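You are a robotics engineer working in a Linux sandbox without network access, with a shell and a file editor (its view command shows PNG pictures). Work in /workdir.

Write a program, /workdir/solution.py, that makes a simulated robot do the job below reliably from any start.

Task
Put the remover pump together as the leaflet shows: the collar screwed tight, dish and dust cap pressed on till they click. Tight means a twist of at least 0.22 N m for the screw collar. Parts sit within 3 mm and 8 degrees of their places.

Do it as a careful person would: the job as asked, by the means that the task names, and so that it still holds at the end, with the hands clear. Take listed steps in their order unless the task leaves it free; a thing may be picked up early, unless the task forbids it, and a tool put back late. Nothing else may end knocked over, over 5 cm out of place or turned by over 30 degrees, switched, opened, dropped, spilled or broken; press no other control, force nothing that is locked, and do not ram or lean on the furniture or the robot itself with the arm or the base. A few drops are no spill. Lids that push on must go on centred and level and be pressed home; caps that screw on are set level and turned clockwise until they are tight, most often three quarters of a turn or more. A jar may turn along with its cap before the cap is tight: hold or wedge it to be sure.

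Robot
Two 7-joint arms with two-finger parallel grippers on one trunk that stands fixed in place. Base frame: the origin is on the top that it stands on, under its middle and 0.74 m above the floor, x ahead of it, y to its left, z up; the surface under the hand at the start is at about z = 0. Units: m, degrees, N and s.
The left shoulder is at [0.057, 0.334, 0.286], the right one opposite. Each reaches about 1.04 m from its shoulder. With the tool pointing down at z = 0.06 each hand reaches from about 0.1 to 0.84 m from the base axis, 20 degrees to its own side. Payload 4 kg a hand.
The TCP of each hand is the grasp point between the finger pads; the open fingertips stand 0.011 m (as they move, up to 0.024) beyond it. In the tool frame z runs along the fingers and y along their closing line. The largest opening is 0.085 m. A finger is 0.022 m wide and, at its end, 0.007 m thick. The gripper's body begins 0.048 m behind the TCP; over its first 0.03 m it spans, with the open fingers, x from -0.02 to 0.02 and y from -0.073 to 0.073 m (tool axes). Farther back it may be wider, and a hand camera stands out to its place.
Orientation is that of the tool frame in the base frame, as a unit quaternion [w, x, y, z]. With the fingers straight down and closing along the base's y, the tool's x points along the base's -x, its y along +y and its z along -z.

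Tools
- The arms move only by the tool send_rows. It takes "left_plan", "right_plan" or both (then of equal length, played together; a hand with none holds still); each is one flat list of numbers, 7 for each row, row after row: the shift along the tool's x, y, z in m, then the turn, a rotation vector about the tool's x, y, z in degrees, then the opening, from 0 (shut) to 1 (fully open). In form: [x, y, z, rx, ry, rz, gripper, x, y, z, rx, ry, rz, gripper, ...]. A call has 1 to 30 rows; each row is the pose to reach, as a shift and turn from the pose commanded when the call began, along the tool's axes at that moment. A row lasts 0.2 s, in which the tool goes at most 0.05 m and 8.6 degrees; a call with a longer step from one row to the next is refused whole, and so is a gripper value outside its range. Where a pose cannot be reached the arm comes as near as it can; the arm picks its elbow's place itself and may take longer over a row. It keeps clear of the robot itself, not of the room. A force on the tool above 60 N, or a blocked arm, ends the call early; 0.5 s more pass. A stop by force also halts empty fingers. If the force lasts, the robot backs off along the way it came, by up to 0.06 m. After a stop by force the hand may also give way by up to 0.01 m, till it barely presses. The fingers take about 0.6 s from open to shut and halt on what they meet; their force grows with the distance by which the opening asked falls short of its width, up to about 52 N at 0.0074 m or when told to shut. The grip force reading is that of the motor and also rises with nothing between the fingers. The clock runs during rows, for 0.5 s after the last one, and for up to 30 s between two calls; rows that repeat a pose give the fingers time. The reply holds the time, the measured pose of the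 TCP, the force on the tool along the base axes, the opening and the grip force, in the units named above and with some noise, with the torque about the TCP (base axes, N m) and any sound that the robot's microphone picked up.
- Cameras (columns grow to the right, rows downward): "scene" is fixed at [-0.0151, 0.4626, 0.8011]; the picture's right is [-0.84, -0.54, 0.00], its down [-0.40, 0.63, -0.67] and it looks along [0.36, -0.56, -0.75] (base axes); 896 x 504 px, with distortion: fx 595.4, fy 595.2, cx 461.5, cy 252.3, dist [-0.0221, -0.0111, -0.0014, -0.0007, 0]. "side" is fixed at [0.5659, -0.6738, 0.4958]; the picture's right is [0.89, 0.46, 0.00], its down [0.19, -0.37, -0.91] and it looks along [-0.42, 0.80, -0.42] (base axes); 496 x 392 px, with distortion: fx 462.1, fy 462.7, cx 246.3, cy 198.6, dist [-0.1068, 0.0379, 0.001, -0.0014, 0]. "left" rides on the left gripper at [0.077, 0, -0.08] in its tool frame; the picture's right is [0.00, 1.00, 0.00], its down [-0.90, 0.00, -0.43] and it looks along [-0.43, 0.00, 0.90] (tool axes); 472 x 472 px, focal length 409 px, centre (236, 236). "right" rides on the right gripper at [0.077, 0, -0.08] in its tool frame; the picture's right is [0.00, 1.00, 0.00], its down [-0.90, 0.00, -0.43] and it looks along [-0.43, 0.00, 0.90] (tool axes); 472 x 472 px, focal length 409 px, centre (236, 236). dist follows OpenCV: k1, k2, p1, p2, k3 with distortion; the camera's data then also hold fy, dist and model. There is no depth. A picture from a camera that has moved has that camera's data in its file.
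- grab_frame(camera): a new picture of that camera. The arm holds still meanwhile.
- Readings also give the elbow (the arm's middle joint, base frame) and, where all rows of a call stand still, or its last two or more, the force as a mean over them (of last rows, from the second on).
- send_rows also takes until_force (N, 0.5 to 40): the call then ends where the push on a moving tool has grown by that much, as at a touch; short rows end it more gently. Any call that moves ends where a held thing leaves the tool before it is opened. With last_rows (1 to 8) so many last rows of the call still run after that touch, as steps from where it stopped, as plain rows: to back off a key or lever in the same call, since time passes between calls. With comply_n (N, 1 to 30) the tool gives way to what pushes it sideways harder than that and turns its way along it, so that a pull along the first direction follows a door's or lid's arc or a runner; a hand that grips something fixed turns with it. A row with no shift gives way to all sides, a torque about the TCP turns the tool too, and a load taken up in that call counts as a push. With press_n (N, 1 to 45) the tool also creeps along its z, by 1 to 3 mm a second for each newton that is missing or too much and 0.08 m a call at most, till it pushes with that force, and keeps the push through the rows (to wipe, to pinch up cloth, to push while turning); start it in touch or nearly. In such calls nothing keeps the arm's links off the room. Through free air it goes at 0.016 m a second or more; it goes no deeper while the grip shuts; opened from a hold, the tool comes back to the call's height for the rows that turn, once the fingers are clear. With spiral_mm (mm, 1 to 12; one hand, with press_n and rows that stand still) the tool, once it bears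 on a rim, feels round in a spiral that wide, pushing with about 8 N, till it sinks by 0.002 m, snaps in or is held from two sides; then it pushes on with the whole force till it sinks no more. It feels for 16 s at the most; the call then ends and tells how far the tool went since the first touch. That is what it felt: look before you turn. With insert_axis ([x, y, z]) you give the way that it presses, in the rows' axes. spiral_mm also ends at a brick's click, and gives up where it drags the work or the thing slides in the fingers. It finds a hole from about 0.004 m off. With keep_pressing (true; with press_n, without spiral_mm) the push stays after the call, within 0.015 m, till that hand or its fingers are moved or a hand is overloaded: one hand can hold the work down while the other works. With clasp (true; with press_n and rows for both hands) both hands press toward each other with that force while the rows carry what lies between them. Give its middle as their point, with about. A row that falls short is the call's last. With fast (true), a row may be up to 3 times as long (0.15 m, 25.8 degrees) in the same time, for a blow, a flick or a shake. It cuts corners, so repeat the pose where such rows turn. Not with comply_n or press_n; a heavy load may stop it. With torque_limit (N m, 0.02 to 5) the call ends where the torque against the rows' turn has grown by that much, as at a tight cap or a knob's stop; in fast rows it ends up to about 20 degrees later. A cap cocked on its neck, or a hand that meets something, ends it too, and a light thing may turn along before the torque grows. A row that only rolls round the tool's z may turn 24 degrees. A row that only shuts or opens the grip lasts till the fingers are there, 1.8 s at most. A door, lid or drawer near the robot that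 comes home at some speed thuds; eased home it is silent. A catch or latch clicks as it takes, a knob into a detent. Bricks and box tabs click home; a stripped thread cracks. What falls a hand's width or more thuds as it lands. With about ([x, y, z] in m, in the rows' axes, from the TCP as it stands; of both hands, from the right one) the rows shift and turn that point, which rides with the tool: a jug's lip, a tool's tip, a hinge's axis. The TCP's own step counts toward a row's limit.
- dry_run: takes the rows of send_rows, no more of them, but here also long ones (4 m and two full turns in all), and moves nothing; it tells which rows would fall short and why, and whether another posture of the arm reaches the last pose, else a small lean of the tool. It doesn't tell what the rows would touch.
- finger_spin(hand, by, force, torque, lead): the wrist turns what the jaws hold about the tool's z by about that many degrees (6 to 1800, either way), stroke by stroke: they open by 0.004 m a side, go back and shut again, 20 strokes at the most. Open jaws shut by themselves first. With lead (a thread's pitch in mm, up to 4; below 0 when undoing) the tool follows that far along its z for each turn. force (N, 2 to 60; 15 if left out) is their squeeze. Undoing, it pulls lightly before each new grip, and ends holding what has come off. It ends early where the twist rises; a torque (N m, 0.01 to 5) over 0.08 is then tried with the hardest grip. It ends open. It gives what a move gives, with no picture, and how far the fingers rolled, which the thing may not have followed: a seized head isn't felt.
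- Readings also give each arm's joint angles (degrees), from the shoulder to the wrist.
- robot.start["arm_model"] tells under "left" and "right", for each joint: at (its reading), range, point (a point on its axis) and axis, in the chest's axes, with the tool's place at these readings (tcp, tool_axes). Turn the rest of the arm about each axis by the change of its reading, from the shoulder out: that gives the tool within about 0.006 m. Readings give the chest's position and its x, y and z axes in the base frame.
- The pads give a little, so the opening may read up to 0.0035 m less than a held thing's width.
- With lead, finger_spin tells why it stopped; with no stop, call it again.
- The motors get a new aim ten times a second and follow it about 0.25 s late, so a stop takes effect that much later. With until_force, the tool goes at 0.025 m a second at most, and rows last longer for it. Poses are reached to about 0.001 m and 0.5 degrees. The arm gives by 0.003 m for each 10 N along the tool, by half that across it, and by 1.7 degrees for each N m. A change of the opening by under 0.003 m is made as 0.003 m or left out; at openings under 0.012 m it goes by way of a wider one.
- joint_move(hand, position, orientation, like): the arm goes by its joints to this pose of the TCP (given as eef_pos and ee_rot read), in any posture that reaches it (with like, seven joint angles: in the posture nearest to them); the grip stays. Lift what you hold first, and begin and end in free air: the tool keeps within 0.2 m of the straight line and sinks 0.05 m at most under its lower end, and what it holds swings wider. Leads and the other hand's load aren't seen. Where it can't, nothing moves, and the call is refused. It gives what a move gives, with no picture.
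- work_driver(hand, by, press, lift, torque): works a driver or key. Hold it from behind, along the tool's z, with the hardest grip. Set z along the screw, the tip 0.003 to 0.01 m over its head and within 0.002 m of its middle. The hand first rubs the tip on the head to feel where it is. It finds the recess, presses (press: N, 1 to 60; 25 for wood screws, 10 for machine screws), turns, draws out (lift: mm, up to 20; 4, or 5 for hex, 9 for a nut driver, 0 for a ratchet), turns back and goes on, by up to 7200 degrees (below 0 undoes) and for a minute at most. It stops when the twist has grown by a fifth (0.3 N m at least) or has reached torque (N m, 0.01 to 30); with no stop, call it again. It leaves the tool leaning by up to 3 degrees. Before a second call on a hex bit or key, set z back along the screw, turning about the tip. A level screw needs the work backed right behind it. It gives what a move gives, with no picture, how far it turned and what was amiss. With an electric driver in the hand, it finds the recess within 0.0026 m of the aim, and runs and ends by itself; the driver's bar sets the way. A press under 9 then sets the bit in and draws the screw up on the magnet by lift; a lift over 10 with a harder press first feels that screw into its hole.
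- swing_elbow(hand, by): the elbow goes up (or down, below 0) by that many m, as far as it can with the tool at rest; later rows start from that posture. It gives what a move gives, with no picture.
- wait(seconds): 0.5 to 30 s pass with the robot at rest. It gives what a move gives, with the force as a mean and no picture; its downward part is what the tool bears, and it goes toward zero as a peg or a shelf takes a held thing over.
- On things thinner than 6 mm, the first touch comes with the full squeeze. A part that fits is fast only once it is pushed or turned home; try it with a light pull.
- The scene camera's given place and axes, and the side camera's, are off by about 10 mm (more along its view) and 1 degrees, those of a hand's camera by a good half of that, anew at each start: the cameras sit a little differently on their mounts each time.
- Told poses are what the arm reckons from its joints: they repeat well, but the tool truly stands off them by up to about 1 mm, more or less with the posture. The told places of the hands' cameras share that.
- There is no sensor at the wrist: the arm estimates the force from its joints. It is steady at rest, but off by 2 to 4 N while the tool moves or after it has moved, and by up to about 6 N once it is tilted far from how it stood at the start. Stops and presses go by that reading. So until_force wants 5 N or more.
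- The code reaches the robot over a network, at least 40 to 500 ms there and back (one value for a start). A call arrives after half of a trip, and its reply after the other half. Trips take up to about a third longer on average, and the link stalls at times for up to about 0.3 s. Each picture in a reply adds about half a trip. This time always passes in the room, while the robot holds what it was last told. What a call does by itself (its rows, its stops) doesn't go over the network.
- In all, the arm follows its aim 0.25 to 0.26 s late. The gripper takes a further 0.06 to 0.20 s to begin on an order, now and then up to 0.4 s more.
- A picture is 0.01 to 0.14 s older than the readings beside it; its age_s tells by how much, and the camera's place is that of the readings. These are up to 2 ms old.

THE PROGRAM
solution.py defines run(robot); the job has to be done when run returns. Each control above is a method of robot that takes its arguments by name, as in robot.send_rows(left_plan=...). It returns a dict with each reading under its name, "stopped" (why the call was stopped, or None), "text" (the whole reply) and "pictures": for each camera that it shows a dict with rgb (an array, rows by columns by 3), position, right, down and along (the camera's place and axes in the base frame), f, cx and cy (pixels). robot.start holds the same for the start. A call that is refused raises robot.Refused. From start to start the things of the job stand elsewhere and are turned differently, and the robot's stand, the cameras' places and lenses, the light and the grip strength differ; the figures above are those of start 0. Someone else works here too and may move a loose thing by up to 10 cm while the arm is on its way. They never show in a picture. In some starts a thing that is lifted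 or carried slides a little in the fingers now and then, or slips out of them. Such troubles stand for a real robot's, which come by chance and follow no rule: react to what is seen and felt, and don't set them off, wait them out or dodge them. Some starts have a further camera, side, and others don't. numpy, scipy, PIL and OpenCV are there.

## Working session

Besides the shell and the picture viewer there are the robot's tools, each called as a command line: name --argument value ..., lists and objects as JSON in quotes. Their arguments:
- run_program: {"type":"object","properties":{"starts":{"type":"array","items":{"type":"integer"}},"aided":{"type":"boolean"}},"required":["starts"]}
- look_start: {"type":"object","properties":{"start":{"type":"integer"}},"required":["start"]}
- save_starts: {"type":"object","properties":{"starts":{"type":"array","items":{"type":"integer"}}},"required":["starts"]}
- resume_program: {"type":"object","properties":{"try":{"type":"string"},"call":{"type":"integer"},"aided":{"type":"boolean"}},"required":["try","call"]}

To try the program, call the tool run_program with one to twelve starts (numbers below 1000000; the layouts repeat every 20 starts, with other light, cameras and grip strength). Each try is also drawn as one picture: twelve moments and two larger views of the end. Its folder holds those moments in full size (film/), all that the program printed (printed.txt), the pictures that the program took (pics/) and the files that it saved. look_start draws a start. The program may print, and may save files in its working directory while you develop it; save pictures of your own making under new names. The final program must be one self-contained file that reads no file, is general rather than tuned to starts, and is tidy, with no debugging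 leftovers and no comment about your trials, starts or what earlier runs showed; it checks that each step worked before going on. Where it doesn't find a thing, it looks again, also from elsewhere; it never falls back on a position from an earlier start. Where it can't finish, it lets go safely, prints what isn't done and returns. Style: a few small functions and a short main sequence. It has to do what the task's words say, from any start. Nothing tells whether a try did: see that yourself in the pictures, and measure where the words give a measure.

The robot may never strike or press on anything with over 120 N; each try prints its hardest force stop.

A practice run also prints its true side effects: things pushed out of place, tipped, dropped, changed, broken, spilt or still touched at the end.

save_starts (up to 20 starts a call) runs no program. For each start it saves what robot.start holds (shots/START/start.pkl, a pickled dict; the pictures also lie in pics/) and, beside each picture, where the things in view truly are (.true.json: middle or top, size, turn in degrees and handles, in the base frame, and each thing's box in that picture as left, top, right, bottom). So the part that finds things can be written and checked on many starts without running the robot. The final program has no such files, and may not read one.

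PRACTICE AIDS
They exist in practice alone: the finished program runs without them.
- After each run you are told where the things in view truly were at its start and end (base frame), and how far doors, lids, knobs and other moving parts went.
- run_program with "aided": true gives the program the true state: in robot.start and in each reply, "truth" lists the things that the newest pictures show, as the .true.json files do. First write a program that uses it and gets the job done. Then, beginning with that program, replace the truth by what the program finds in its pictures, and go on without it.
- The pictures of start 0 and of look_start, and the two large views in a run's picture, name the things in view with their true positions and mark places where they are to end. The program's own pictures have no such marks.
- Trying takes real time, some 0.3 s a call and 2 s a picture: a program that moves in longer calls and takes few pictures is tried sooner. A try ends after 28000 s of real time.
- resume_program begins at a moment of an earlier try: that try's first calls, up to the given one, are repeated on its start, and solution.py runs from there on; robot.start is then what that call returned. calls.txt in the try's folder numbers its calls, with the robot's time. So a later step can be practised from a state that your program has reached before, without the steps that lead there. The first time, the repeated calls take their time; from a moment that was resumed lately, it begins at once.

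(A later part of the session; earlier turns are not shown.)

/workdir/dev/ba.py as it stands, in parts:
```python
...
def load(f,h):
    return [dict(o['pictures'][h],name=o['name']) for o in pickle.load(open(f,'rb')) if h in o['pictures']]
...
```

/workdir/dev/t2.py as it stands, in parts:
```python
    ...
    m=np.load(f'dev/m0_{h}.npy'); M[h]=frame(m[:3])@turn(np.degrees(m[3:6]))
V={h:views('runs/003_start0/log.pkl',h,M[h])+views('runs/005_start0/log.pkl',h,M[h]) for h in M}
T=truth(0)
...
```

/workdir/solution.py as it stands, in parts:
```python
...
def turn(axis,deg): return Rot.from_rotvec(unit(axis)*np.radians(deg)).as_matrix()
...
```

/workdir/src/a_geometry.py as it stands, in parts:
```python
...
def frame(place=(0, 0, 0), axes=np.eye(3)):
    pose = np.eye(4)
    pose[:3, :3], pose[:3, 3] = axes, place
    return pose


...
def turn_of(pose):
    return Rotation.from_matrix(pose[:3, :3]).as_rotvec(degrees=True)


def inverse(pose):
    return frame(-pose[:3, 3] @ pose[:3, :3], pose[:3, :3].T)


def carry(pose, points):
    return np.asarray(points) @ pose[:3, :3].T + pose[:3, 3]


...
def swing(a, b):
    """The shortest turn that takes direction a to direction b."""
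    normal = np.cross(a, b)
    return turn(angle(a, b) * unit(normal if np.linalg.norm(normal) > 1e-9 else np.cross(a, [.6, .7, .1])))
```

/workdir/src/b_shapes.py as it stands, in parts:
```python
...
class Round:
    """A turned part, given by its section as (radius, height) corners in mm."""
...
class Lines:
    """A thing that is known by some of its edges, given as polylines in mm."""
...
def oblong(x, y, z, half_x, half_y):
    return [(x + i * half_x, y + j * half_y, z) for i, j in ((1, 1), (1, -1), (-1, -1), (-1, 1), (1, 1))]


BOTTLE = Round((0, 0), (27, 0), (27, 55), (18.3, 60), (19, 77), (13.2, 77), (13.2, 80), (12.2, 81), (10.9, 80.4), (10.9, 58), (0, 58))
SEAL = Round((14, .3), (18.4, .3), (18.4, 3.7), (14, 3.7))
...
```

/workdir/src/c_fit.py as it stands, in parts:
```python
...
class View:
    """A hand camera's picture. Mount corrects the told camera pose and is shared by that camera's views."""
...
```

```bash
cd /workdir; python3 - <<'EOF'
s=open('src/b_shapes.py').read()
i=s.index('BOTTLE = ')
s=s[:i]+'''BOTTLE = Round((0, 0), (26, 0), (27, 1.3), (27, 55.3), (18.2, 60.5), (19, 77.3), (13.2, 77.3), (13.1, 80.5), (10.8, 80.5), (10.8, 58), (0, 58))
SEAL = Round((13.6, .6), (18.4, .5), (18.4, 3.5), (13.7, 3.5))
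BARREL = Round((0, 0), (2.4, 0), (2.5, 38.6), (10.3, 46), (10.3, 75), (18, 75), (18, 77.7), (10.3, 77.7), (10.2, 87.2), (8.5, 87.2), (7.7, 55), (0, 55))
SPRING = Round((5.3, 0), (6.6, 0), (6.6, 28), (5.3, 28))
PLUNGER = Round((0, 0), (7, .5), (7.1, 9.2), (3.9, 9.2), (3.9, 30), (2.8, 32), (0, 32))
COLLAR = Round((20, 0), (23.4, 0), (23.5, 20.8), (21.1, 21.1), (20.3, 30.8), (4.4, 30.8), (4.6, 28.5), (20, 28.5))
DISH = Round((0, 0), (19.5, 0), (19.5, 15), (18.1, 15), (0, 9))
CAP = Round((22, 0), (24, 0), (24, 38.2), (22.6, 40), (0, 40), (0, 38), (22, 38))
BOARD = Lines(oblong(0, 0, 10, 86, 226), oblong(40, 94.6, 74, 15, 15.2), oblong(40, 174.7, 18, 14, 14))
'''
open('src/b_shapes.py','w').write(s)
EOF
cat > src/e_hand.py <<'EOF'


# ---------------------------------------------------------------- the hands

FULL_WIDTH = 0.085
DOWN = turn((0, 180, 0))


def fingertip(width):
    """How far the fingertips stand beyond the TCP at an opening."""
    return np.sqrt(.057 ** 2 - (width / 2 - .0055) ** 2) - .0326


def downward(place, yaw=0, tilt=(0, 0, 0)):
    return frame(place) @ turn(tilt) @ turn(Z * yaw) @ DOWN


class Hand:
    def __init__(self, robot, name, readings):
        self.robot, self.name, self.readings = robot, name, readings
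        self.side = 1 if name == "left" else -1
        self.mount = np.eye(4)
        self.aim, self.opening = self.pose, FULL_WIDTH

    def reading(self, key):
        return np.array(self.readings[f"{self.name}_{key}"])

    @property
    def pose(self):
        return frame(self.reading("eef_pos"), Rotation.from_quat(np.roll(self.reading("ee_rot"), -1)).as_matrix())

    def call(self, control, **arguments):
        reply = getattr(self.robot, control)(**arguments)
        self.readings.update(reply)
        return reply

    def look(self):
        return View(self.robot.grab_frame(camera=self.name)["pictures"][self.name], self.mount)

    def posture(self, pose):
        """A pose's tilt, its yaw within the wrist's range, and how far that is wound from the middle of the range."""
        tilt = swing(-Z, pose[:3, 2])
        wrist = carry(pose, (0, 0, -.3)) - (.06, self.side * .33, 0)
        middle = np.degrees(np.arctan2(wrist[1], wrist[0])) + self.side * 155
        wound = (turn_of(inverse(tilt) @ pose @ DOWN)[2] - middle + 180) % 360 - 180
        return turn_of(tilt), middle + wound, wound

    def send(self, poses, **options):
        """One call of rows through the poses. The aim follows the commanded pose, drawn towards the measured one."""
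        rows = [[*step[:3, 3], *turn_of(step), self.opening / FULL_WIDTH] for step in inverse(self.aim) @ np.array(poses)]
        reply = self.call("send_rows", **{self.name + "_plan": np.ravel(rows).tolist()}, **options)
        miss = inverse(poses[-1]) @ self.pose
        arrived = not reply["stopped"] and np.linalg.norm(miss[:3, 3]) < 4 * MM and np.linalg.norm(turn_of(miss)) < 2
        self.aim = poses[-1] @ frame(.2 * miss[:3, 3]) @ turn(.2 * turn_of(miss)) if arrived else self.pose
        return arrived

    def move(self, goal, stride=.045, **options):
        """Go straight to a pose, turning the way that the wrist allows."""
        start, end = (np.r_[pose[:3, 3], np.hstack(self.posture(pose)[:2])] for pose in (self.aim, goal))
        way = end - start
        count = int(max(np.linalg.norm(way[:3]) / stride, (np.linalg.norm(way[3:6]) + abs(way[6])) / 8.2)) + 1
        poses = [downward(s[:3], s[6], s[3:6]) for s in np.linspace(start, end, count + 1)[1:]]
        return all(self.send(poses[k:k + 20], **options) for k in range(0, count, 20))

    def settle(self, goal, tolerance=.35 * MM):
        """Go to a pose and correct till the measured pose is as near to it as the joints allow."""
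        self.move(goal)
        for _ in range(5):
            miss = goal[:3, 3] - self.pose[:3, 3]
            if np.linalg.norm(miss @ goal[:3, :2]) < tolerance:
                break
            self.send([frame(.7 * miss) @ self.aim])

    def grip(self, width):
        self.opening = min(width, FULL_WIDTH)
        self.send([self.aim] * 3)
        return float(self.reading("grip_width"))
EOF
cat > dev/spy.py <<'EOF'


# ---- development only
import pickle, sys, time, builtins
np.set_printoptions(precision=2,suppress=True,linewidth=200)
class Spy:
    def __init__(s,robot):
        s.r=robot; s.start=robot.start; s.Refused=robot.Refused; s.log=[]; s.last=robot.start; s.f=open('trace.txt','w'); s.n=0
        s.truth=robot.start.get('truth'); s.tag=''
    def T(s,n):
        for t in s.truth:
            if n in t['name'] and 'leaflet' not in t['name']: return t
    def note(s,*a):
        builtins.print('##',*a,file=s.f); s.f.flush()
    def __getattr__(s,name):
        def f(**kw):
            o=getattr(s.r,name)(**kw); s.n+=1
            if 'truth' in o: s.truth=o['truth']
            if name=='grab_frame':
                o['state']={k:v for k,v in s.last.items() if k!='pictures'}; o['name']=f'{s.n}{s.tag}'; s.log.append(o)
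                s.f.write(f'{s.n} picture {kw["camera"]} {s.tag}\n')
            elif 'time' in o:
                s.last=o; h=kw.get('hand') or ('left' if 'left_plan' in kw else 'right')
                std=('time','left_','right_','chest','left joints','right joints')
                extra=[l for l in o['text'].split('\n') if not l.startswith(std)]
                opt={k:v for k,v in kw.items() if not k.endswith('_plan') and k not in('hand','position','orientation','like')}
                s.f.write(f"{s.n} {h[0]} t={o['time']} p={np.round(np.array(o[h+'_eef_pos'])*1e3,1).tolist()} F={o[h+'_force']} M={o[h+'_moment']} w={o[h+'_grip_width']*1e3:.1f}/{o[h+'_grip_force']} {opt or ''} {extra or ''} q={[int(x) for x in o[h+'_joint angles']]}\n".replace(', ',' '))
            else: s.f.write(f"{s.n} {name} {o['text']}\n")
            s.f.flush(); return o
        return f
    def save(s): pickle.dump(s.log,open('log.pkl','wb'))
EOF
cat > dev/x0.py <<'EOF'
M0={'left':frame(np.array([1.76,-7.54,2.06])*MM)@turn([.13,.2,-.24]),'right':frame(np.array([.78,1.02,-7.25])*MM)@turn([-.02,-.09,.76])}
FLAT=[.003,.003,1e-5,1e-5,1e-5,1e-5]; FREE=[.003]*3+[.05]*3
def setup(robot):
    r=Spy(robot); rd=dict(robot.start); L,R=Hand(r,'left',rd),Hand(r,'right',rd)
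    for h in (L,R): h.mount[:]=M0[h.name]; h.opening=min(float(h.reading('grip_width')),.085)
    return r,L,R
def up(h,d=.08): h.move(frame(Z*d)@h.aim)
def pr(r,n,p): r.note(n,p[:3,3]*1e3,p[:3,2]*57.3)
def tr(r,*ns):
    for n in ns:
        t=r.T(n); r.note('truth',n,t and (t['centre'],t['yaw'],t['tilt'],t['size']))
EOF
cat > dev/x1.py <<'EOF'
def run(robot):
    r,L,R=setup(robot)
    try: main(r,L,R)
    finally: r.save()
def main(r,L,R):
    R.move(downward([.3,-.33,.28],-30))
    L.opening=.055
    seal=frame([.2352,.081,.018]); bottle=frame([.3256,.0014,.0105])
    g=downward(seal[:3,3]+Z*(fingertip(.036)-.0003),97)
    L.move(frame(Z*.1)@g); L.move(frame(Z*.03)@g)
    seal=fit([[SEAL,seal,FLAT]],[L.look()])[0]; pr(r,'seal',seal)
    g=downward(seal[:3,3]+Z*(fingertip(.036)-.0003),97); L.settle(g)
    for w in (.041,.038,.035):
        L.grip(w)
    L.look()
    held=inverse(L.pose)@seal
    up(L,.11); v=L.look(); s=fit([[SEAL,L.pose@held,FREE]],[v])[0]; pr(r,'inhand',inverse(L.pose)@s); tr(r,'seal'); held=inverse(L.pose)@s
    L.move(downward(bottle[:3,3]+Z*.115,97)); v=L.look()
    bottle,s=fit([[BOTTLE,bottle,FLAT],[SEAL,L.pose@held,FREE]],[v]); pr(r,'bottle',bottle); pr(r,'seal',s)
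    d=bottle[:3,3]-s[:3,3]; d[2]=0
    g=frame(d)@L.pose; L.settle(g)
    L.move(frame(-Z*.018)@L.aim,stride=.002,until_force=5); L.look(); tr(r,'seal')
    L.grip(.055); up(L,.03); L.look(); tr(r,'seal','bottle')
    # barrel
    up(L,.04)
    bar=frame([.2493,.2125,.0195])@swing(Z,[.93,-.29,.24])@frame([0,0,-.0435])
    a=bar[:3,2]; c=carry(bar,[0,0,.060]); yaw=np.degrees(np.arctan2(a[1],a[0]))
    g=downward(c+Z*(fingertip(.02)-.008),yaw); L.opening=.04
    L.move(frame(Z*.1)@g); L.move(frame(Z*.04)@g)
    bar=fit([[BARREL,bar,FREE]],[L.look()])[0]; pr(r,'bar',bar)
    c=carry(bar,[0,0,.060]); g=downward(c+Z*(fingertip(.02)-.008),yaw); L.settle(g); L.grip(.017); held=inverse(L.pose)@bar
    up(L,.15); bar=fit([[BARREL,L.pose@held,FREE]],[L.look()])[0]; pr(r,'held',held); held=inverse(L.pose)@bar; pr(r,'held',held)
    al=held[:3,2]; r.note(al)
    g=downward([.3,0,.2],270,[-50,0,0]); L.move(downward([.3,.1,.22],150)); L.move(g); 
    bar=fit([[BARREL,L.pose@held,FREE]],[L.look()])[0]; pr(r,'bar',bar); held=inverse(L.pose)@bar; pr(r,'held',held)
    a=bar[:3,2]; R.opening=.045
    g=downward(carry(bar,[0,0,.079+fingertip(.02)]),-90,turn_of(swing(Z,a)))
    R.move(g@frame(-Z*.1)); R.look(); R.move(g@frame(-Z*.025))
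    b2=fit([[BARREL,bar,FREE]],[R.look()],(10,8,6,4,3,2,2))[0]; pr(r,'bar by right',b2); L.look()
    g=downward(carry(b2,[0,0,.079+fingertip(.02)]),-90,turn_of(swing(Z,b2[:3,2])))
    R.settle(g); R.grip(.016); r.note(L.reading('force')); r.grab_frame(camera='side'); held=inverse(R.pose)@b2
    L.grip(.045); L.move(L.aim@frame(-Z*.06)); L.move(downward([.3,.33,.28],150))
    R.move(downward(bottle[:3,3]+Z*.19,-90)); v=R.look()
    bottle,bar=fit([[BOTTLE,bottle,FLAT],[BARREL,R.pose@held,FREE]],[v]); pr(r,'bottle',bottle); pr(r,'held',held); held=inverse(R.pose)@bar;pr(r,'held',held)
    def over(h): 
        p=R.pose@held; p=swing(p[:3,2],Z)@frame(axes=p[:3,:3]); p[:3,3]=bottle[:3,3]+Z*h; return p@inverse(held)
    R.settle(over(.045)); v=R.look()
    R.move(over(.003),stride=.004,until_force=6); R.look(); tr(r,'barrel','seal')
    R.grip(.04); up(R,.03); R.look(); tr(r,'barrel','seal','bottle')
    R.move(downward(bottle[:3,3]+Z*.16,0,[0,20,0])); R.look(); R.move(downward(bottle[:3,3]+Z*.15,0))
EOF
cat src/[a-e]_*.py dev/spy.py dev/x0.py dev/x1.py > solution.py
```

```text
(no output)
```

run_program --starts '[0]' --aided true

```text
start 0: the program ran to its end; ended at 70 s after 58 calls; force stops 0; side effects: none; picture: runs/006_start0/film.png
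truly, at the start (base frame, m): neck seal middle [0.236, 0.081, 0.02], turned -83.0 degrees; pump barrel middle [0.25, 0.212, 0.019], turned 69.0 degrees; coil spring middle [0.274, -0.05, 0.024], turned 60.0 degrees; pump plunger middle [0.226, 0.16, 0.026], turned -83.0 degrees; screw collar middle [0.381, 0.103, 0.021], turned 92.0 degrees; pump dish middle [0.256, 0.0, 0.018], turned 13.0 degrees; dust cap middle [0.309, -0.107, 0.03], turned 167.0 degrees; ribbon reel middle [0.618, -0.286, 0.015], turned 7.0 degrees; remover pump leaflet middle [0.538, 0.005, 0.133], turned -82.0 degrees; ribbon reel middle [0.594, -0.42, 0.015], turned 7.0 degrees; pump bottle middle [0.326, 0.001, 0.051], turned -83.0 degrees; wrapping paper pack middle [0.522, 0.458, 0.016], turned -80.0 degrees; small work board middle [0.286, -0.004, 0.037], turned -83.0 degrees
truly, at the end (base frame, m): neck seal middle [0.237, 0.081, 0.02], turned -84.0 degrees; pump barrel middle [0.326, 0.002, 0.06], turned -14.0 degrees; coil spring middle [0.274, -0.05, 0.024], turned 60.0 degrees; pump plunger middle [0.226, 0.16, 0.026], turned -83.0 degrees; screw collar middle [0.381, 0.103, 0.021], turned 92.0 degrees; pump dish middle [0.256, 0.0, 0.018], turned 13.0 degrees; dust cap middle [0.309, -0.107, 0.03], turned 167.0 degrees; pump bottle middle [0.326, 0.001, 0.051], turned -83.0 degrees; small work board middle [0.286, -0.004, 0.037], turned -83.0 degrees; remover pump leaflet middle [0.538, 0.005, 0.133], turned -82.0 degrees; purple shorts middle [0.204, 0.539, 0.038], its own corners (two of the hem, then the upper outer ends) [[0.199, 0.493, 0.005], [0.328, 0.518, 0.005], [0.313, 0.621, 0.01], [0.163, 0.628, 0.006]], the middle of its top edge [0.277, 0.568, 0.005], 18%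 lying open; washing tub middle [0.224, 0.548, 0.043], turned 7.0 degrees; wrapping paper pack middle [0.522, 0.458, 0.016], turned -80.0 degrees
```

```bash
cd /workdir; d=$(ls -d runs/* | tail -1); cat $d/trace.txt; cat > dev/pics.py <<'EOF'
import sys,pickle,cv2,numpy as np
d,cols,sc=sys.argv[1],int(sys.argv[2]),float(sys.argv[3]); sel=sys.argv[4:]
L=pickle.load(open(d+'/log.pkl','rb')); ims=[]
import re
for o in L:
    n=int(re.match(r'\d+',o['name']).group())
    if sel and not any(int(s.split('-')[0])<=n<=int(s.split('-')[-1]) for s in sel): continue
    for c,p in o['pictures'].items():
        im=cv2.resize(p['rgb'][...,::-1],(int(472*sc),int(472*sc*p['rgb'].shape[0]/p['rgb'].shape[1])),interpolation=cv2.INTER_AREA if sc<1 else cv2.INTER_CUBIC); cv2.putText(im,o['name']+' '+c[0],(3,14),0,.5,(0,0,255)); ims.append(im)
h=w=int(472*sc); M=np.zeros((-(-len(ims)//cols)*h,cols*w,3),np.uint8)
for k,i in enumerate(ims): M[k//cols*h:k//cols*h+i.shape[0],k%cols*w:k%cols*w+i.shape[1]]=i
cv2.imwrite('/workdir/v/a.png',M)
EOF
python3 dev/pics.py $d 5 .8
```

```text
1 r t=1.8 p=[300.2 -329.4 279.9] F=[0.4 0.4 0.0] M=[0.08 0.2 0.1] w=85.1/0.1   q=[-64 -12 -51 117 -10 70 166]
2 l t=4.8 p=[235.1 80.9 140.6] F=[-0.7 -0.5 1.0] M=[0.27 -0.01 -0.05] w=55.1/0.0   q=[31 17 -28 125 12 40 14]
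3 l t=5.7 p=[234.9 81.2 70.8] F=[-0.9 -0.3 1.6] M=[0.17 -0.07 0.08] w=55.1/0.0   q=[38 26 -21 130 22 26 5]
4 picture left 
## seal [235.36  81.37  18.  ] [ 0.   0.  57.3]
5 l t=6.8 p=[235.2 81.5 40.8] F=[0.9 -1.2 2.9] M=[0.23 0.21 0.03] w=55.1/0.0   q=[42 31 -16 132 26 19 2]
6 l t=8.2 p=[235.3 81.4 40.4] F=[-0.7 -1.6 2.2] M=[0.28 0.01 0.02] w=41.1/0.0   q=[42 31 -16 132 25 19 2]
7 l t=9.4 p=[235.3 81.4 40.4] F=[-0.8 -1.5 2.3] M=[0.27 0.0 0.02] w=38.5/0.0   q=[42 31 -16 132 25 19 2]
8 l t=10.6 p=[235.3 81.4 40.4] F=[-0.8 -1.6 2.3] M=[0.29 0.01 0.03] w=35.5/0.5   q=[42 31 -16 132 25 19 2]
9 picture left 
10 l t=11.9 p=[235.1 82.1 150.8] F=[-0.7 -0.6 -1.0] M=[0.03 -0.16 -0.06] w=35.2/0.1   q=[29 15 -30 124 11 42 15]
11 picture left 
## inhand [ 0.58  0.44 22.52] [  0.28  -0.07 -57.3 ]
## truth seal ([0.237, 0.081, 0.02], -84.0, 0, [0.037, 0.037, 0.004])
12 l t=13.4 p=[325.9 0.9 125.2] F=[-1.3 0.4 1.0] M=[0.11 -0.14 0.0] w=35.2/0.1   q=[32 31 -25 105 17 47 15]
13 picture left 
## bottle [325.64   1.83  10.5 ] [ 0.   0.  57.3]
## seal [325.26  -0.14 103.1 ] [ 0.25 -0.78 57.29]
14 l t=14.4 p=[326.3 3.0 125.5] F=[-0.8 -1.1 0.1] M=[0.38 -0.11 -0.05] w=35.2/0.1   q=[32 31 -25 105 17 47 15]
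15 l t=17.0 p=[326.7 3.0 110.4] F=[-0.8 0.2 2.2] M=[-0.03 -0.08 0.08] w=35.2/0.3 {'until_force': 5} ["stopped in row 10 (left hand): the force on the tool changed by as much as was asked; the commanded pose now lies on the row's line as far along as the tool got"] q=[33 32 -25 106 18 44 14]
16 picture left 
## truth seal ([0.237, 0.081, 0.02], -84.0, 0, [0.037, 0.037, 0.004])
17 l t=18.5 p=[326.7 3.0 110.4] F=[-0.7 0.2 1.6] M=[-0.03 -0.09 0.07] w=55.1/0.0   q=[33 32 -25 106 18 44 14]
18 l t=19.5 p=[326.7 2.8 141.1] F=[-0.7 -1.8 1.3] M=[0.38 0.01 -0.13] w=55.1/0.1   q=[32 29 -26 104 16 49 16]
19 picture left 
## truth seal ([0.237, 0.081, 0.02], -84.0, 0, [0.037, 0.037, 0.004])
## truth bottle ([0.326, 0.001, 0.051], -83.0, 0, [0.054, 0.054, 0.081])
20 l t=20.4 p=[326.3 3.4 181.0] F=[-0.2 -0.6 -1.1] M=[0.33 -0.01 -0.15] w=55.1/0.1   q=[30 26 -28 101 14 55 18]
21 l t=23.8 p=[263.7 207.8 139.1] F=[0.1 -1.5 -0.6] M=[0.43 -0.05 -0.12] w=40.3/0.0   q=[-23 17 -65 135 26 40 136]
22 l t=24.8 p=[264.9 207.3 79.5] F=[0.5 -0.9 1.1] M=[0.22 0.11 0.0] w=40.3/0.1   q=[-6 26 -47 140 44 27 118]
23 picture left 
## bar [208.81 225.05   8.86] [ 53.08 -16.44  14.  ]
24 l t=26.1 p=[264.4 207.8 39.6] F=[-0.4 0.3 2.1] M=[0.14 -0.01 0.0] w=40.3/0.0   q=[7 31 -30 143 60 17 103]
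25 l t=27.9 p=[264.5 207.8 39.6] F=[-0.4 0.4 1.8] M=[0.1 0.02 -0.04] w=20.0/20.3   q=[7 31 -30 143 60 17 103]
26 l t=29.5 p=[263.8 207.5 190.3] F=[-0.1 -0.2 0.0] M=[0.07 0.01 -0.09] w=20.0/19.6   q=[-45 10 -82 129 13 49 151]
27 picture left 
## held [58.31 -0.11 30.72] [-55.57   0.14 -13.99]
## held [58.12 -0.34 30.58] [-55.67  -0.33 -13.58]
## [-0.97 -0.01 -0.24]
28 l t=34.3 p=[298.2 104.7 218.7] F=[-0.1 0.4 -0.5] M=[0.2 -0.06 -0.04] w=20.0/20.1   q=[10 12 -39 113 9 57 -15]
29 l t=35.1 p=[300.4 99.8 219.9] F=[-1.0 1.6 1.2] M=[0.06 -0.08 -0.06] w=20.0/19.8   q=[12 12 -37 112 9 57 -23]
30 l t=39.7 p=[300.8 5.5 200.8] F=[-0.9 -0.9 0.6] M=[0.3 0.04 0.3] w=20.0/20.3   q=[-13 22 -43 136 -81 27 -34]
31 l t=40.5 p=[300.4 -0.5 199.4] F=[-0.2 1.1 1.6] M=[0.1 0.1 0.22] w=20.0/19.9   q=[-13 24 -43 137 -88 27 -32]
32 picture left 
## bar [300.25  13.76 135.24] [ -0.19 -25.56  51.28]
## held [58.15 -0.12 30.64] [-55.64  -0.28 -13.69]
33 r t=43.4 p=[299.8 -76.0 317.3] F=[1.2 0.8 1.2] M=[-0.23 0.01 -0.07] w=45.1/0.2   q=[-73 -24 -69 113 -49 83 105]
34 picture right 
35 r t=44.5 p=[299.7 -43.4 249.5] F=[0.9 -0.2 0.2] M=[-0.14 0.15 0.06] w=45.1/0.0   q=[-81 -29 -83 120 -58 75 111]
36 picture right 
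## bar by right [300.51  14.01 135.54] [ -0.28 -25.45  51.34]
37 picture left 
38 r t=45.9 p=[300.2 -32.0 227.5] F=[0.5 0.6 0.1] M=[-0.2 0.13 0.06] w=45.1/0.1   q=[-83 -31 -87 122 -62 72 113]
39 r t=46.7 p=[300.0 -31.7 228.8] F=[0.3 0.7 0.2] M=[-0.18 0.08 -0.02] w=45.1/0.0   q=[-82 -30 -86 122 -62 72 113]
40 r t=47.5 p=[300.2 -31.7 227.5] F=[1.4 0.2 0.6] M=[-0.11 0.24 0.11] w=45.1/0.1   q=[-83 -31 -87 122 -62 72 113]
41 r t=49.4 p=[300.3 -31.6 227.9] F=[1.9 0.8 0.7] M=[-0.17 0.18 0.07] w=19.6/20.0   q=[-83 -30 -86 122 -62 72 113]
## [-1.  -0.5  1.8]
42 picture side 
43 l t=51.1 p=[300.4 -0.1 199.9] F=[-0.1 -0.2 1.4] M=[0.23 0.1 0.19] w=45.1/0.0   q=[-13 24 -43 137 -87 27 -33]
44 l t=52.1 p=[299.9 46.0 238.4] F=[-0.1 -1.1 1.0] M=[0.39 -0.01 0.2] w=45.1/0.1   q=[-22 13 -38 136 -69 42 -47]
45 l t=56.7 p=[301.0 317.3 277.5] F=[-0.8 -1.7 -0.5] M=[0.41 -0.02 0.02] w=45.1/0.0   q=[-28 -6 -23 118 -6 68 31]
46 l t=57.5 p=[300.4 330.2 279.6] F=[-0.7 -1.3 0.1] M=[0.34 -0.04 -0.04] w=45.1/0.2   q=[-27 -7 -23 117 -3 68 35]
47 r t=58.9 p=[325.7 1.9 199.9] F=[0.5 0.0 -0.2] M=[-0.09 0.1 0.1] w=19.6/20.3   q=[-84 -50 -92 98 -50 83 89]
48 picture right 
## bottle [326.27   1.48  10.5 ] [-0.  -0.  57.3]
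## held [ -0.54  -0.85 103.  ] [  0.2    0.31 -57.3 ]
## held [ -0.41  -0.11 103.49] [ -0.04   0.17 -57.3 ]
49 r t=59.9 p=[326.2 2.2 159.1] F=[1.3 0.0 -0.6] M=[0.08 0.15 0.14] w=19.6/20.1   q=[-84 -53 -95 101 -53 78 91]
50 picture right 
51 r t=63.1 p=[326.1 2.8 118.9] F=[-0.2 0.1 0.5] M=[-0.04 0.01 0.2] w=19.6/20.0 {'until_force': 6} ["stopped in row 11 (right hand): the force on the tool changed by as much as was asked; the commanded pose now lies on the row's line as far along as the tool got"] q=[-86 -56 -98 104 -58 75 93]
52 picture right 
## truth barrel ([0.326, 0.002, 0.06], -14.0, 0, [0.036, 0.036, 0.087])
## truth seal ([0.237, 0.081, 0.02], -84.0, 0, [0.037, 0.037, 0.004])
53 r t=64.7 p=[326.1 2.8 118.9] F=[-0.2 0.2 -0.2] M=[-0.01 0.0 0.2] w=40.0/0.0   q=[-86 -56 -98 104 -58 75 93]
54 r t=65.4 p=[325.8 1.9 149.0] F=[0.3 0.0 -0.7] M=[-0.07 0.13 -0.08] w=40.0/0.0   q=[-85 -53 -95 102 -54 77 92]
55 picture right 
## truth barrel ([0.326, 0.002, 0.06], -14.0, 0, [0.036, 0.036, 0.087])
## truth seal ([0.237, 0.081, 0.02], -84.0, 0, [0.037, 0.037, 0.004])
## truth bottle ([0.326, 0.001, 0.051], -83.0, 0, [0.054, 0.054, 0.081])
56 r t=69.0 p=[326.5 0.9 170.8] F=[1.3 0.9 -0.7] M=[-0.13 0.11 -0.06] w=40.0/0.0   q=[-109 -44 -125 88 -40 87 172]
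57 picture right 
58 r t=70.3 p=[326.7 1.2 160.4] F=[0.1 1.0 -0.3] M=[-0.12 0.0 0.02] w=40.0/0.1   q=[-93 -37 -119 102 -36 62 166]
```

View /workdir/v/a.png

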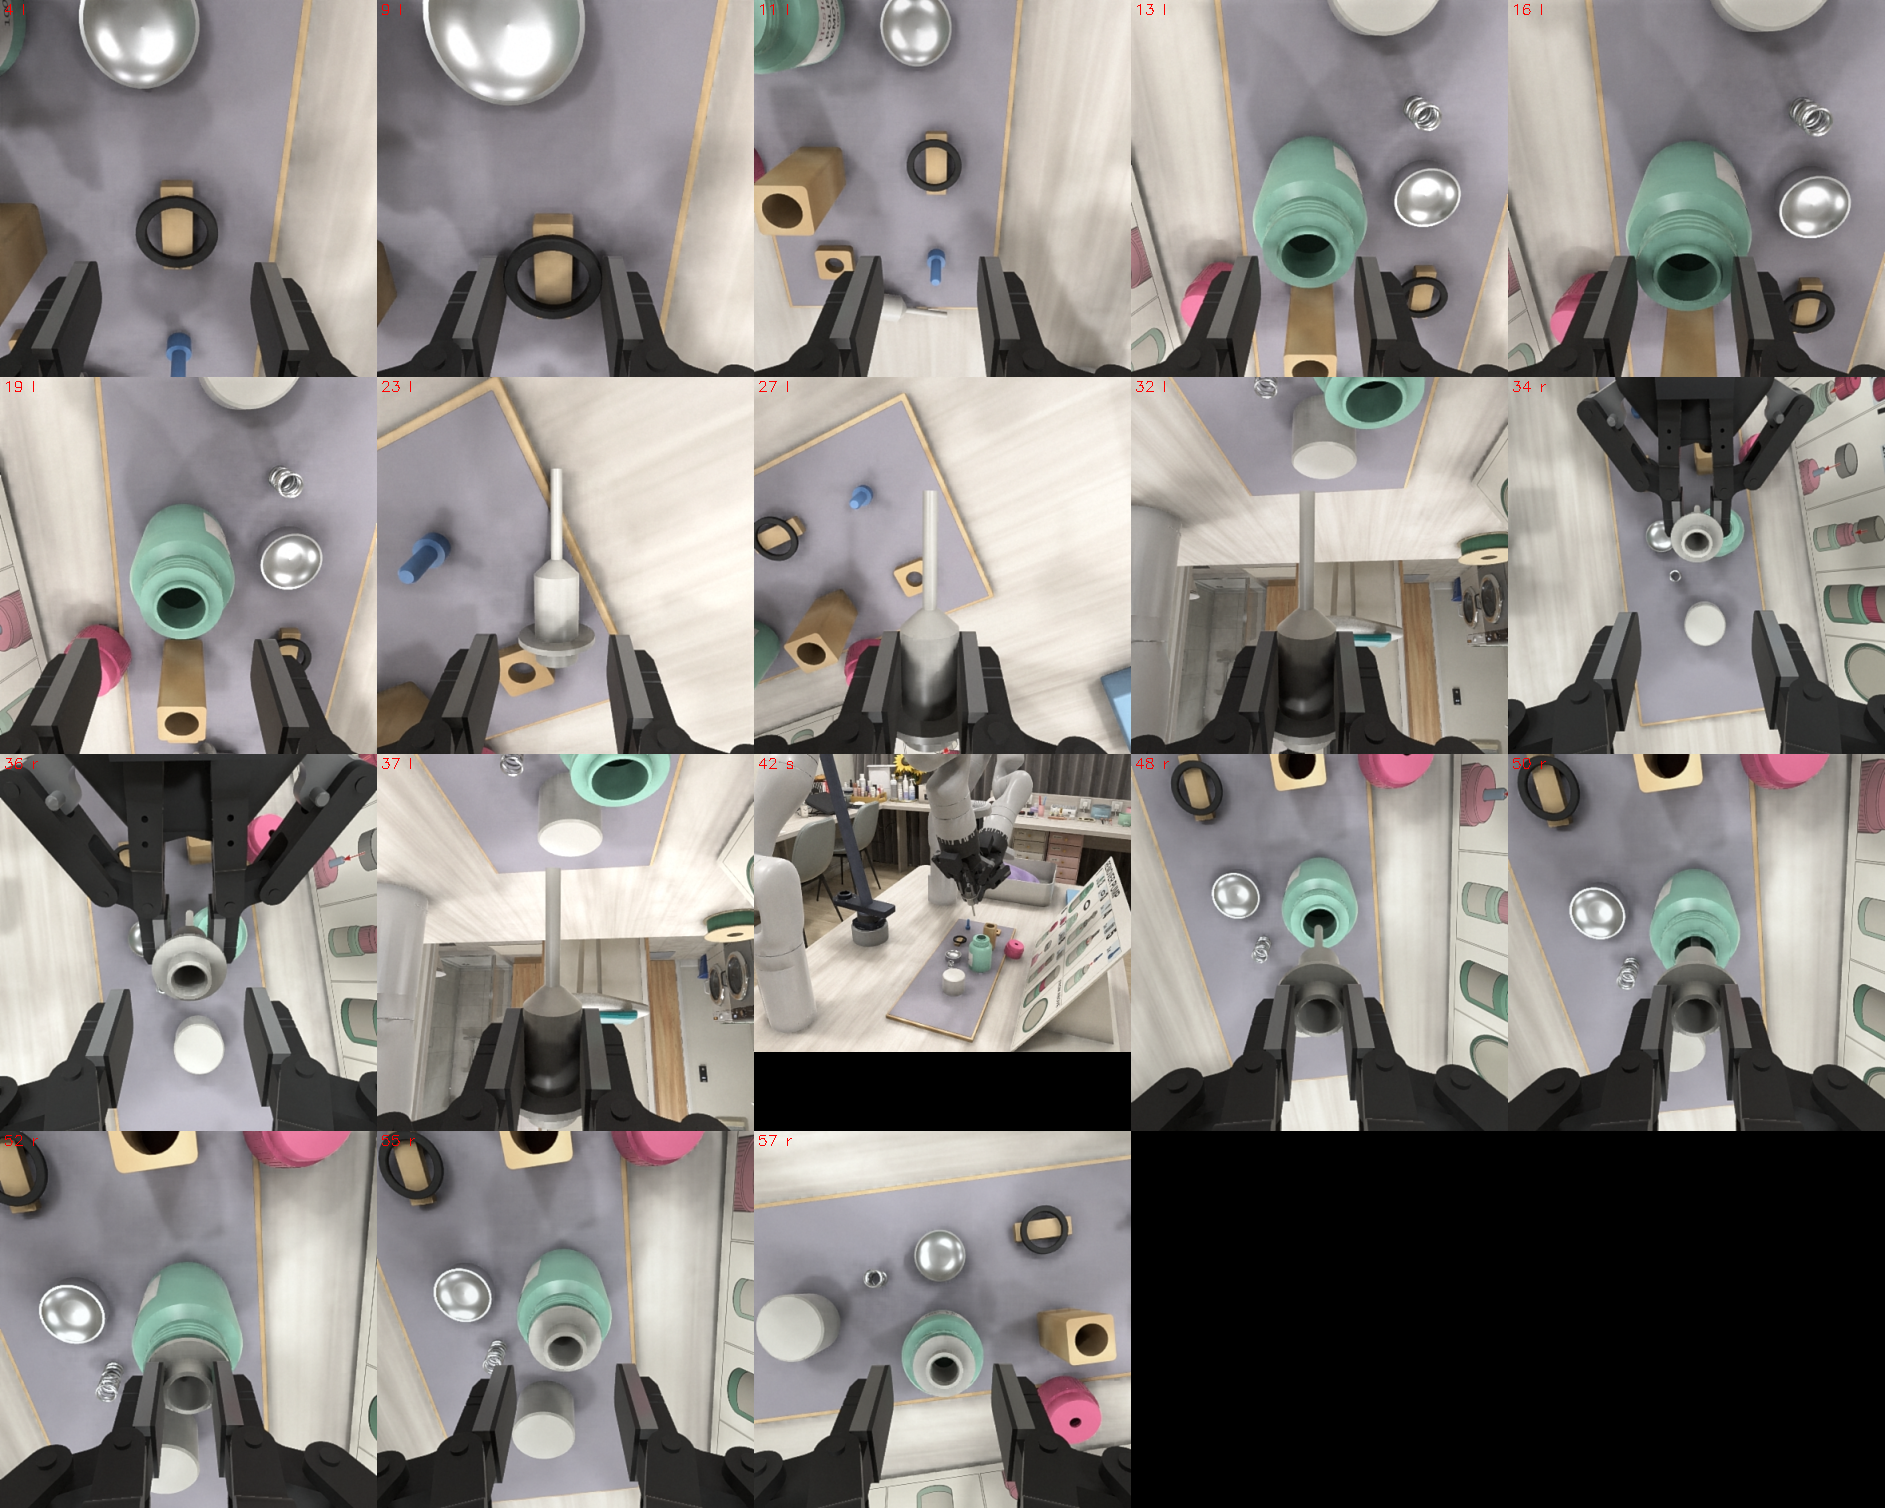

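```bash
cd /workdir; cat > dev/x2.py <<'EOF'
def run(robot):
    r,L,R=setup(robot)
    try: main(r,L,R)
    finally: r.save()
def park(h):
    g=downward([.3,h.side*.62,.28],h.side*(50+130)); h.move(g)
    h.call('joint_move',hand=h.name,position=g[:3,3].tolist(),orientation=np.roll(Rotation.from_matrix(g[:3,:3]).as_quat(),1).tolist(),like=[-50,10,0,108,0,62,50]); h.aim=g
def main(r,L,R):
    park(R)
    L.opening=.055
    seal=frame([.2352,.081,.018]); bottle=frame([.3256,.0014,.0105])
    g=downward(seal[:3,3]+Z*(fingertip(.036)-.0003),97)
    L.move(frame(Z*.1)@g); L.move(frame(Z*.03)@g)
    seal=fit([[SEAL,seal,FLAT]],[L.look()])[0]; pr(r,'seal',seal)
    g=downward(seal[:3,3]+Z*(fingertip(.036)-.0003),97); L.settle(g)
    for w in (.037,.034,.031):
        L.grip(w); L.look()
    L.grip(.04); L.grip(.033)
    held=inverse(L.pose)@seal
    up(L,.11); v=L.look(); s=fit([[SEAL,L.pose@held,FREE]],[v])[0]; pr(r,'inhand',inverse(L.pose)@s); tr(r,'seal'); held=inverse(L.pose)@s
    L.move(downward(bottle[:3,3]+Z*.115,97)); v=L.look()
    bottle,s=fit([[BOTTLE,bottle,FLAT],[SEAL,L.pose@held,FREE]],[v]); pr(r,'bottle',bottle); pr(r,'seal',s)
    d=bottle[:3,3]-s[:3,3]; d[2]=0
    g=frame(d)@L.pose; L.settle(g)
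    L.move(frame(-Z*.018)@L.aim,stride=.002,until_force=5); L.look(); tr(r,'seal')
    L.grip(.055); up(L,.03); L.look(); tr(r,'seal','bottle')
    # barrel
    up(L,.04)
    bar=frame([.2493,.2125,.0195])@swing(Z,[.93,-.29,.24])@frame([0,0,-.0435])
    a=bar[:3,2]; c=carry(bar,[0,0,.060]); yaw=np.degrees(np.arctan2(a[1],a[0]))
    g=downward(c+Z*(fingertip(.02)-.008),yaw); L.opening=.04
    L.move(frame(Z*.1)@g); L.settle(g); L.grip(.017); held=inverse(L.pose)@bar
    up(L,.15)
    g=downward([.3,0,.2],270,[-50,0,0]); L.move(downward([.3,.1,.22],150)); L.move(g); 
    bar=L.pose@held; a=bar[:3,2]; R.opening=.045
    g=downward(carry(bar,[0,0,.079+fingertip(.02)]),-90,turn_of(swing(Z,a)))
    R.move(g@frame(-Z*.1)); R.move(g@frame(-Z*.025))
    b2=fit([[BARREL,bar,FREE]],[R.look()],(10,8,6,4,3,2,2))[0]; pr(r,'bar by right',b2)
    g=downward(carry(b2,[0,0,.079+fingertip(.02)]),-90,turn_of(swing(Z,b2[:3,2])))
    R.settle(g); R.grip(.016); held=inverse(R.pose)@b2
    L.grip(.045); L.move(L.aim@frame(-Z*.06)); park(L)
    R.move(downward(bottle[:3,3]+Z*.19,-90)); v=R.look()
    bottle,bar=fit([[BOTTLE,bottle,FLAT],[BARREL,R.pose@held,FREE]],[v]); held=inverse(R.pose)@bar;pr(r,'held',held)
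    def over(H,h,b): 
        p=H.pose@held; p=swing(p[:3,2],Z)@frame(axes=p[:3,:3]); p[:3,3]=b[:3,3]+Z*h; return p@inverse(held)
    R.settle(over(R,.045,bottle))
    R.move(over(R,.003,bottle),stride=.004,until_force=6)
    R.grip(.04); up(R,.03); bar=fit([[BARREL,frame(Z*.0062)@bottle,FREE]],[R.look()])[0]; pr(r,'bar',bar); tr(r,'barrel','seal','bottle')
    for H,sh,c,n,depth,w,yaw,low in ((R,SPRING,[.2735,-.0493,.0105],'spring',.010,.013,-10,.0705),(L,PLUNGER,[.2255,.1605,.0105],'plunger',.012,.0078,60,.07)):
        p=frame(c); H.opening=.03
        if H is L: up(R,.06); park(R)
        g=downward(p[:3,3]+Z*(sh.height-depth+fingertip(w)),yaw)
        H.move(frame(Z*.11)@g); H.move(frame(Z*.03)@g); p=fit([[sh,p,FLAT]],[H.look()])[0]; pr(r,n,p)
        g=downward(p[:3,3]+Z*(sh.height-depth+fingertip(w)),yaw); H.settle(g); H.grip(w-.003); held=inverse(H.pose)@p; pr(r,'held',held)
        up(H,.12); H.move(over(H,.095,bar)); v=H.look(); tr(r,n)
        bar,p=fit([[BARREL,bar,FLAT],[sh,H.pose@held,[.001]*3+[.02]*3]],[v]); held=inverse(H.pose)@p; pr(r,'held',held); pr(r,'bar',bar)
        H.settle(over(H,.090,bar)); H.move(over(H,low,bar),stride=.002,until_force=5); H.look(); tr(r,n)
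        H.grip(.03); up(H,.03); H.look(); tr(r,n,'barrel')
    # collar
    H=L; H.opening=.07; p=frame([.381,.103,.0205])@swing(Z,[.25,.04,.97])@frame([0,0,-.0154]); up(H,.03)
    def cg(p): return downward(carry(p,[0,0,.008+fingertip(.047)]),9,turn_of(swing(Z,p[:3,2])))
    H.move(cg(p)@frame(-Z*.12)); H.move(cg(p)@frame(-Z*.04)); p=fit([[COLLAR,p,FREE]],[H.look()])[0]; pr(r,'collar',p)
    H.settle(cg(p)); H.grip(.04); held=inverse(H.pose)@p; pr(r,'held',held); up(H,.14)
    H.move(over(H,.125,bottle)); v=H.look()
    bottle,p=fit([[BOTTLE,bottle,FLAT],[COLLAR,H.pose@held,FREE]],[v]); held=inverse(H.pose)@p; pr(r,'held',held); pr(r,'bottle',bottle)
    H.settle(over(H,.105,bottle)); H.look()
    H.move(over(H,.06,bottle),stride=.003,until_force=8); H.look(); tr(r,'collar','plunger','bottle')
EOF
cat src/[a-e]_*.py dev/spy.py dev/x0.py dev/x2.py > solution.py
```

```text
(no output)
```

run_program --starts '[0]' --aided true

```text
start 0: the program ran to its end; ended at 156 s after 126 calls; force stops 0; side effects: rp collar is still touched; picture: runs/007_start0/film.png
truly, at the start (base frame, m): neck seal middle [0.236, 0.081, 0.02], turned -83.0 degrees; pump barrel middle [0.25, 0.212, 0.019], turned 69.0 degrees; coil spring middle [0.274, -0.05, 0.024], turned 60.0 degrees; pump plunger middle [0.226, 0.16, 0.026], turned -83.0 degrees; screw collar middle [0.381, 0.103, 0.021], turned 92.0 degrees; pump dish middle [0.256, 0.0, 0.018], turned 13.0 degrees; dust cap middle [0.309, -0.107, 0.03], turned 167.0 degrees; ribbon reel middle [0.618, -0.286, 0.015], turned 7.0 degrees; remover pump leaflet middle [0.538, 0.005, 0.133], turned -82.0 degrees; ribbon reel middle [0.594, -0.42, 0.015], turned 7.0 degrees; pump bottle middle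 [0.326, 0.001, 0.051], turned -83.0 degrees; wrapping paper pack middle [0.522, 0.458, 0.016], turned -80.0 degrees; small work board middle [0.286, -0.004, 0.037], turned -83.0 degrees
truly, at the end (base frame, m): neck seal middle [0.236, 0.082, 0.02], turned -83.0 degrees; pump barrel middle [0.325, 0.002, 0.06], turned -15.0 degrees; coil spring middle [0.325, 0.002, 0.079], turned 63.0 degrees; pump plunger middle [0.326, 0.002, 0.109], turned -83.0 degrees; screw collar middle [0.326, 0.001, 0.101], turned 92.0 degrees; pump dish middle [0.256, 0.0, 0.018], turned 13.0 degrees; dust cap middle [0.287, -0.166, 0.03], turned 166.0 degrees; pump bottle middle [0.325, 0.001, 0.051], turned -83.0 degrees; small work board middle [0.286, -0.004, 0.037], turned -83.0 degrees; remover pump leaflet middle [0.538, 0.005, 0.133], turned -82.0 degrees; hand towel middle [0.379, -0.893, 0.15], its own corners [[0.28, -1.124, 0.142], [0.288, -1.122, 0.148], [0.293, -1.124, 0.154], [0.284, -1.107, 0.16]], 26% lying open; ribbon reel middle [0.618, -0.286, 0.015], turned 7.0 degrees
```

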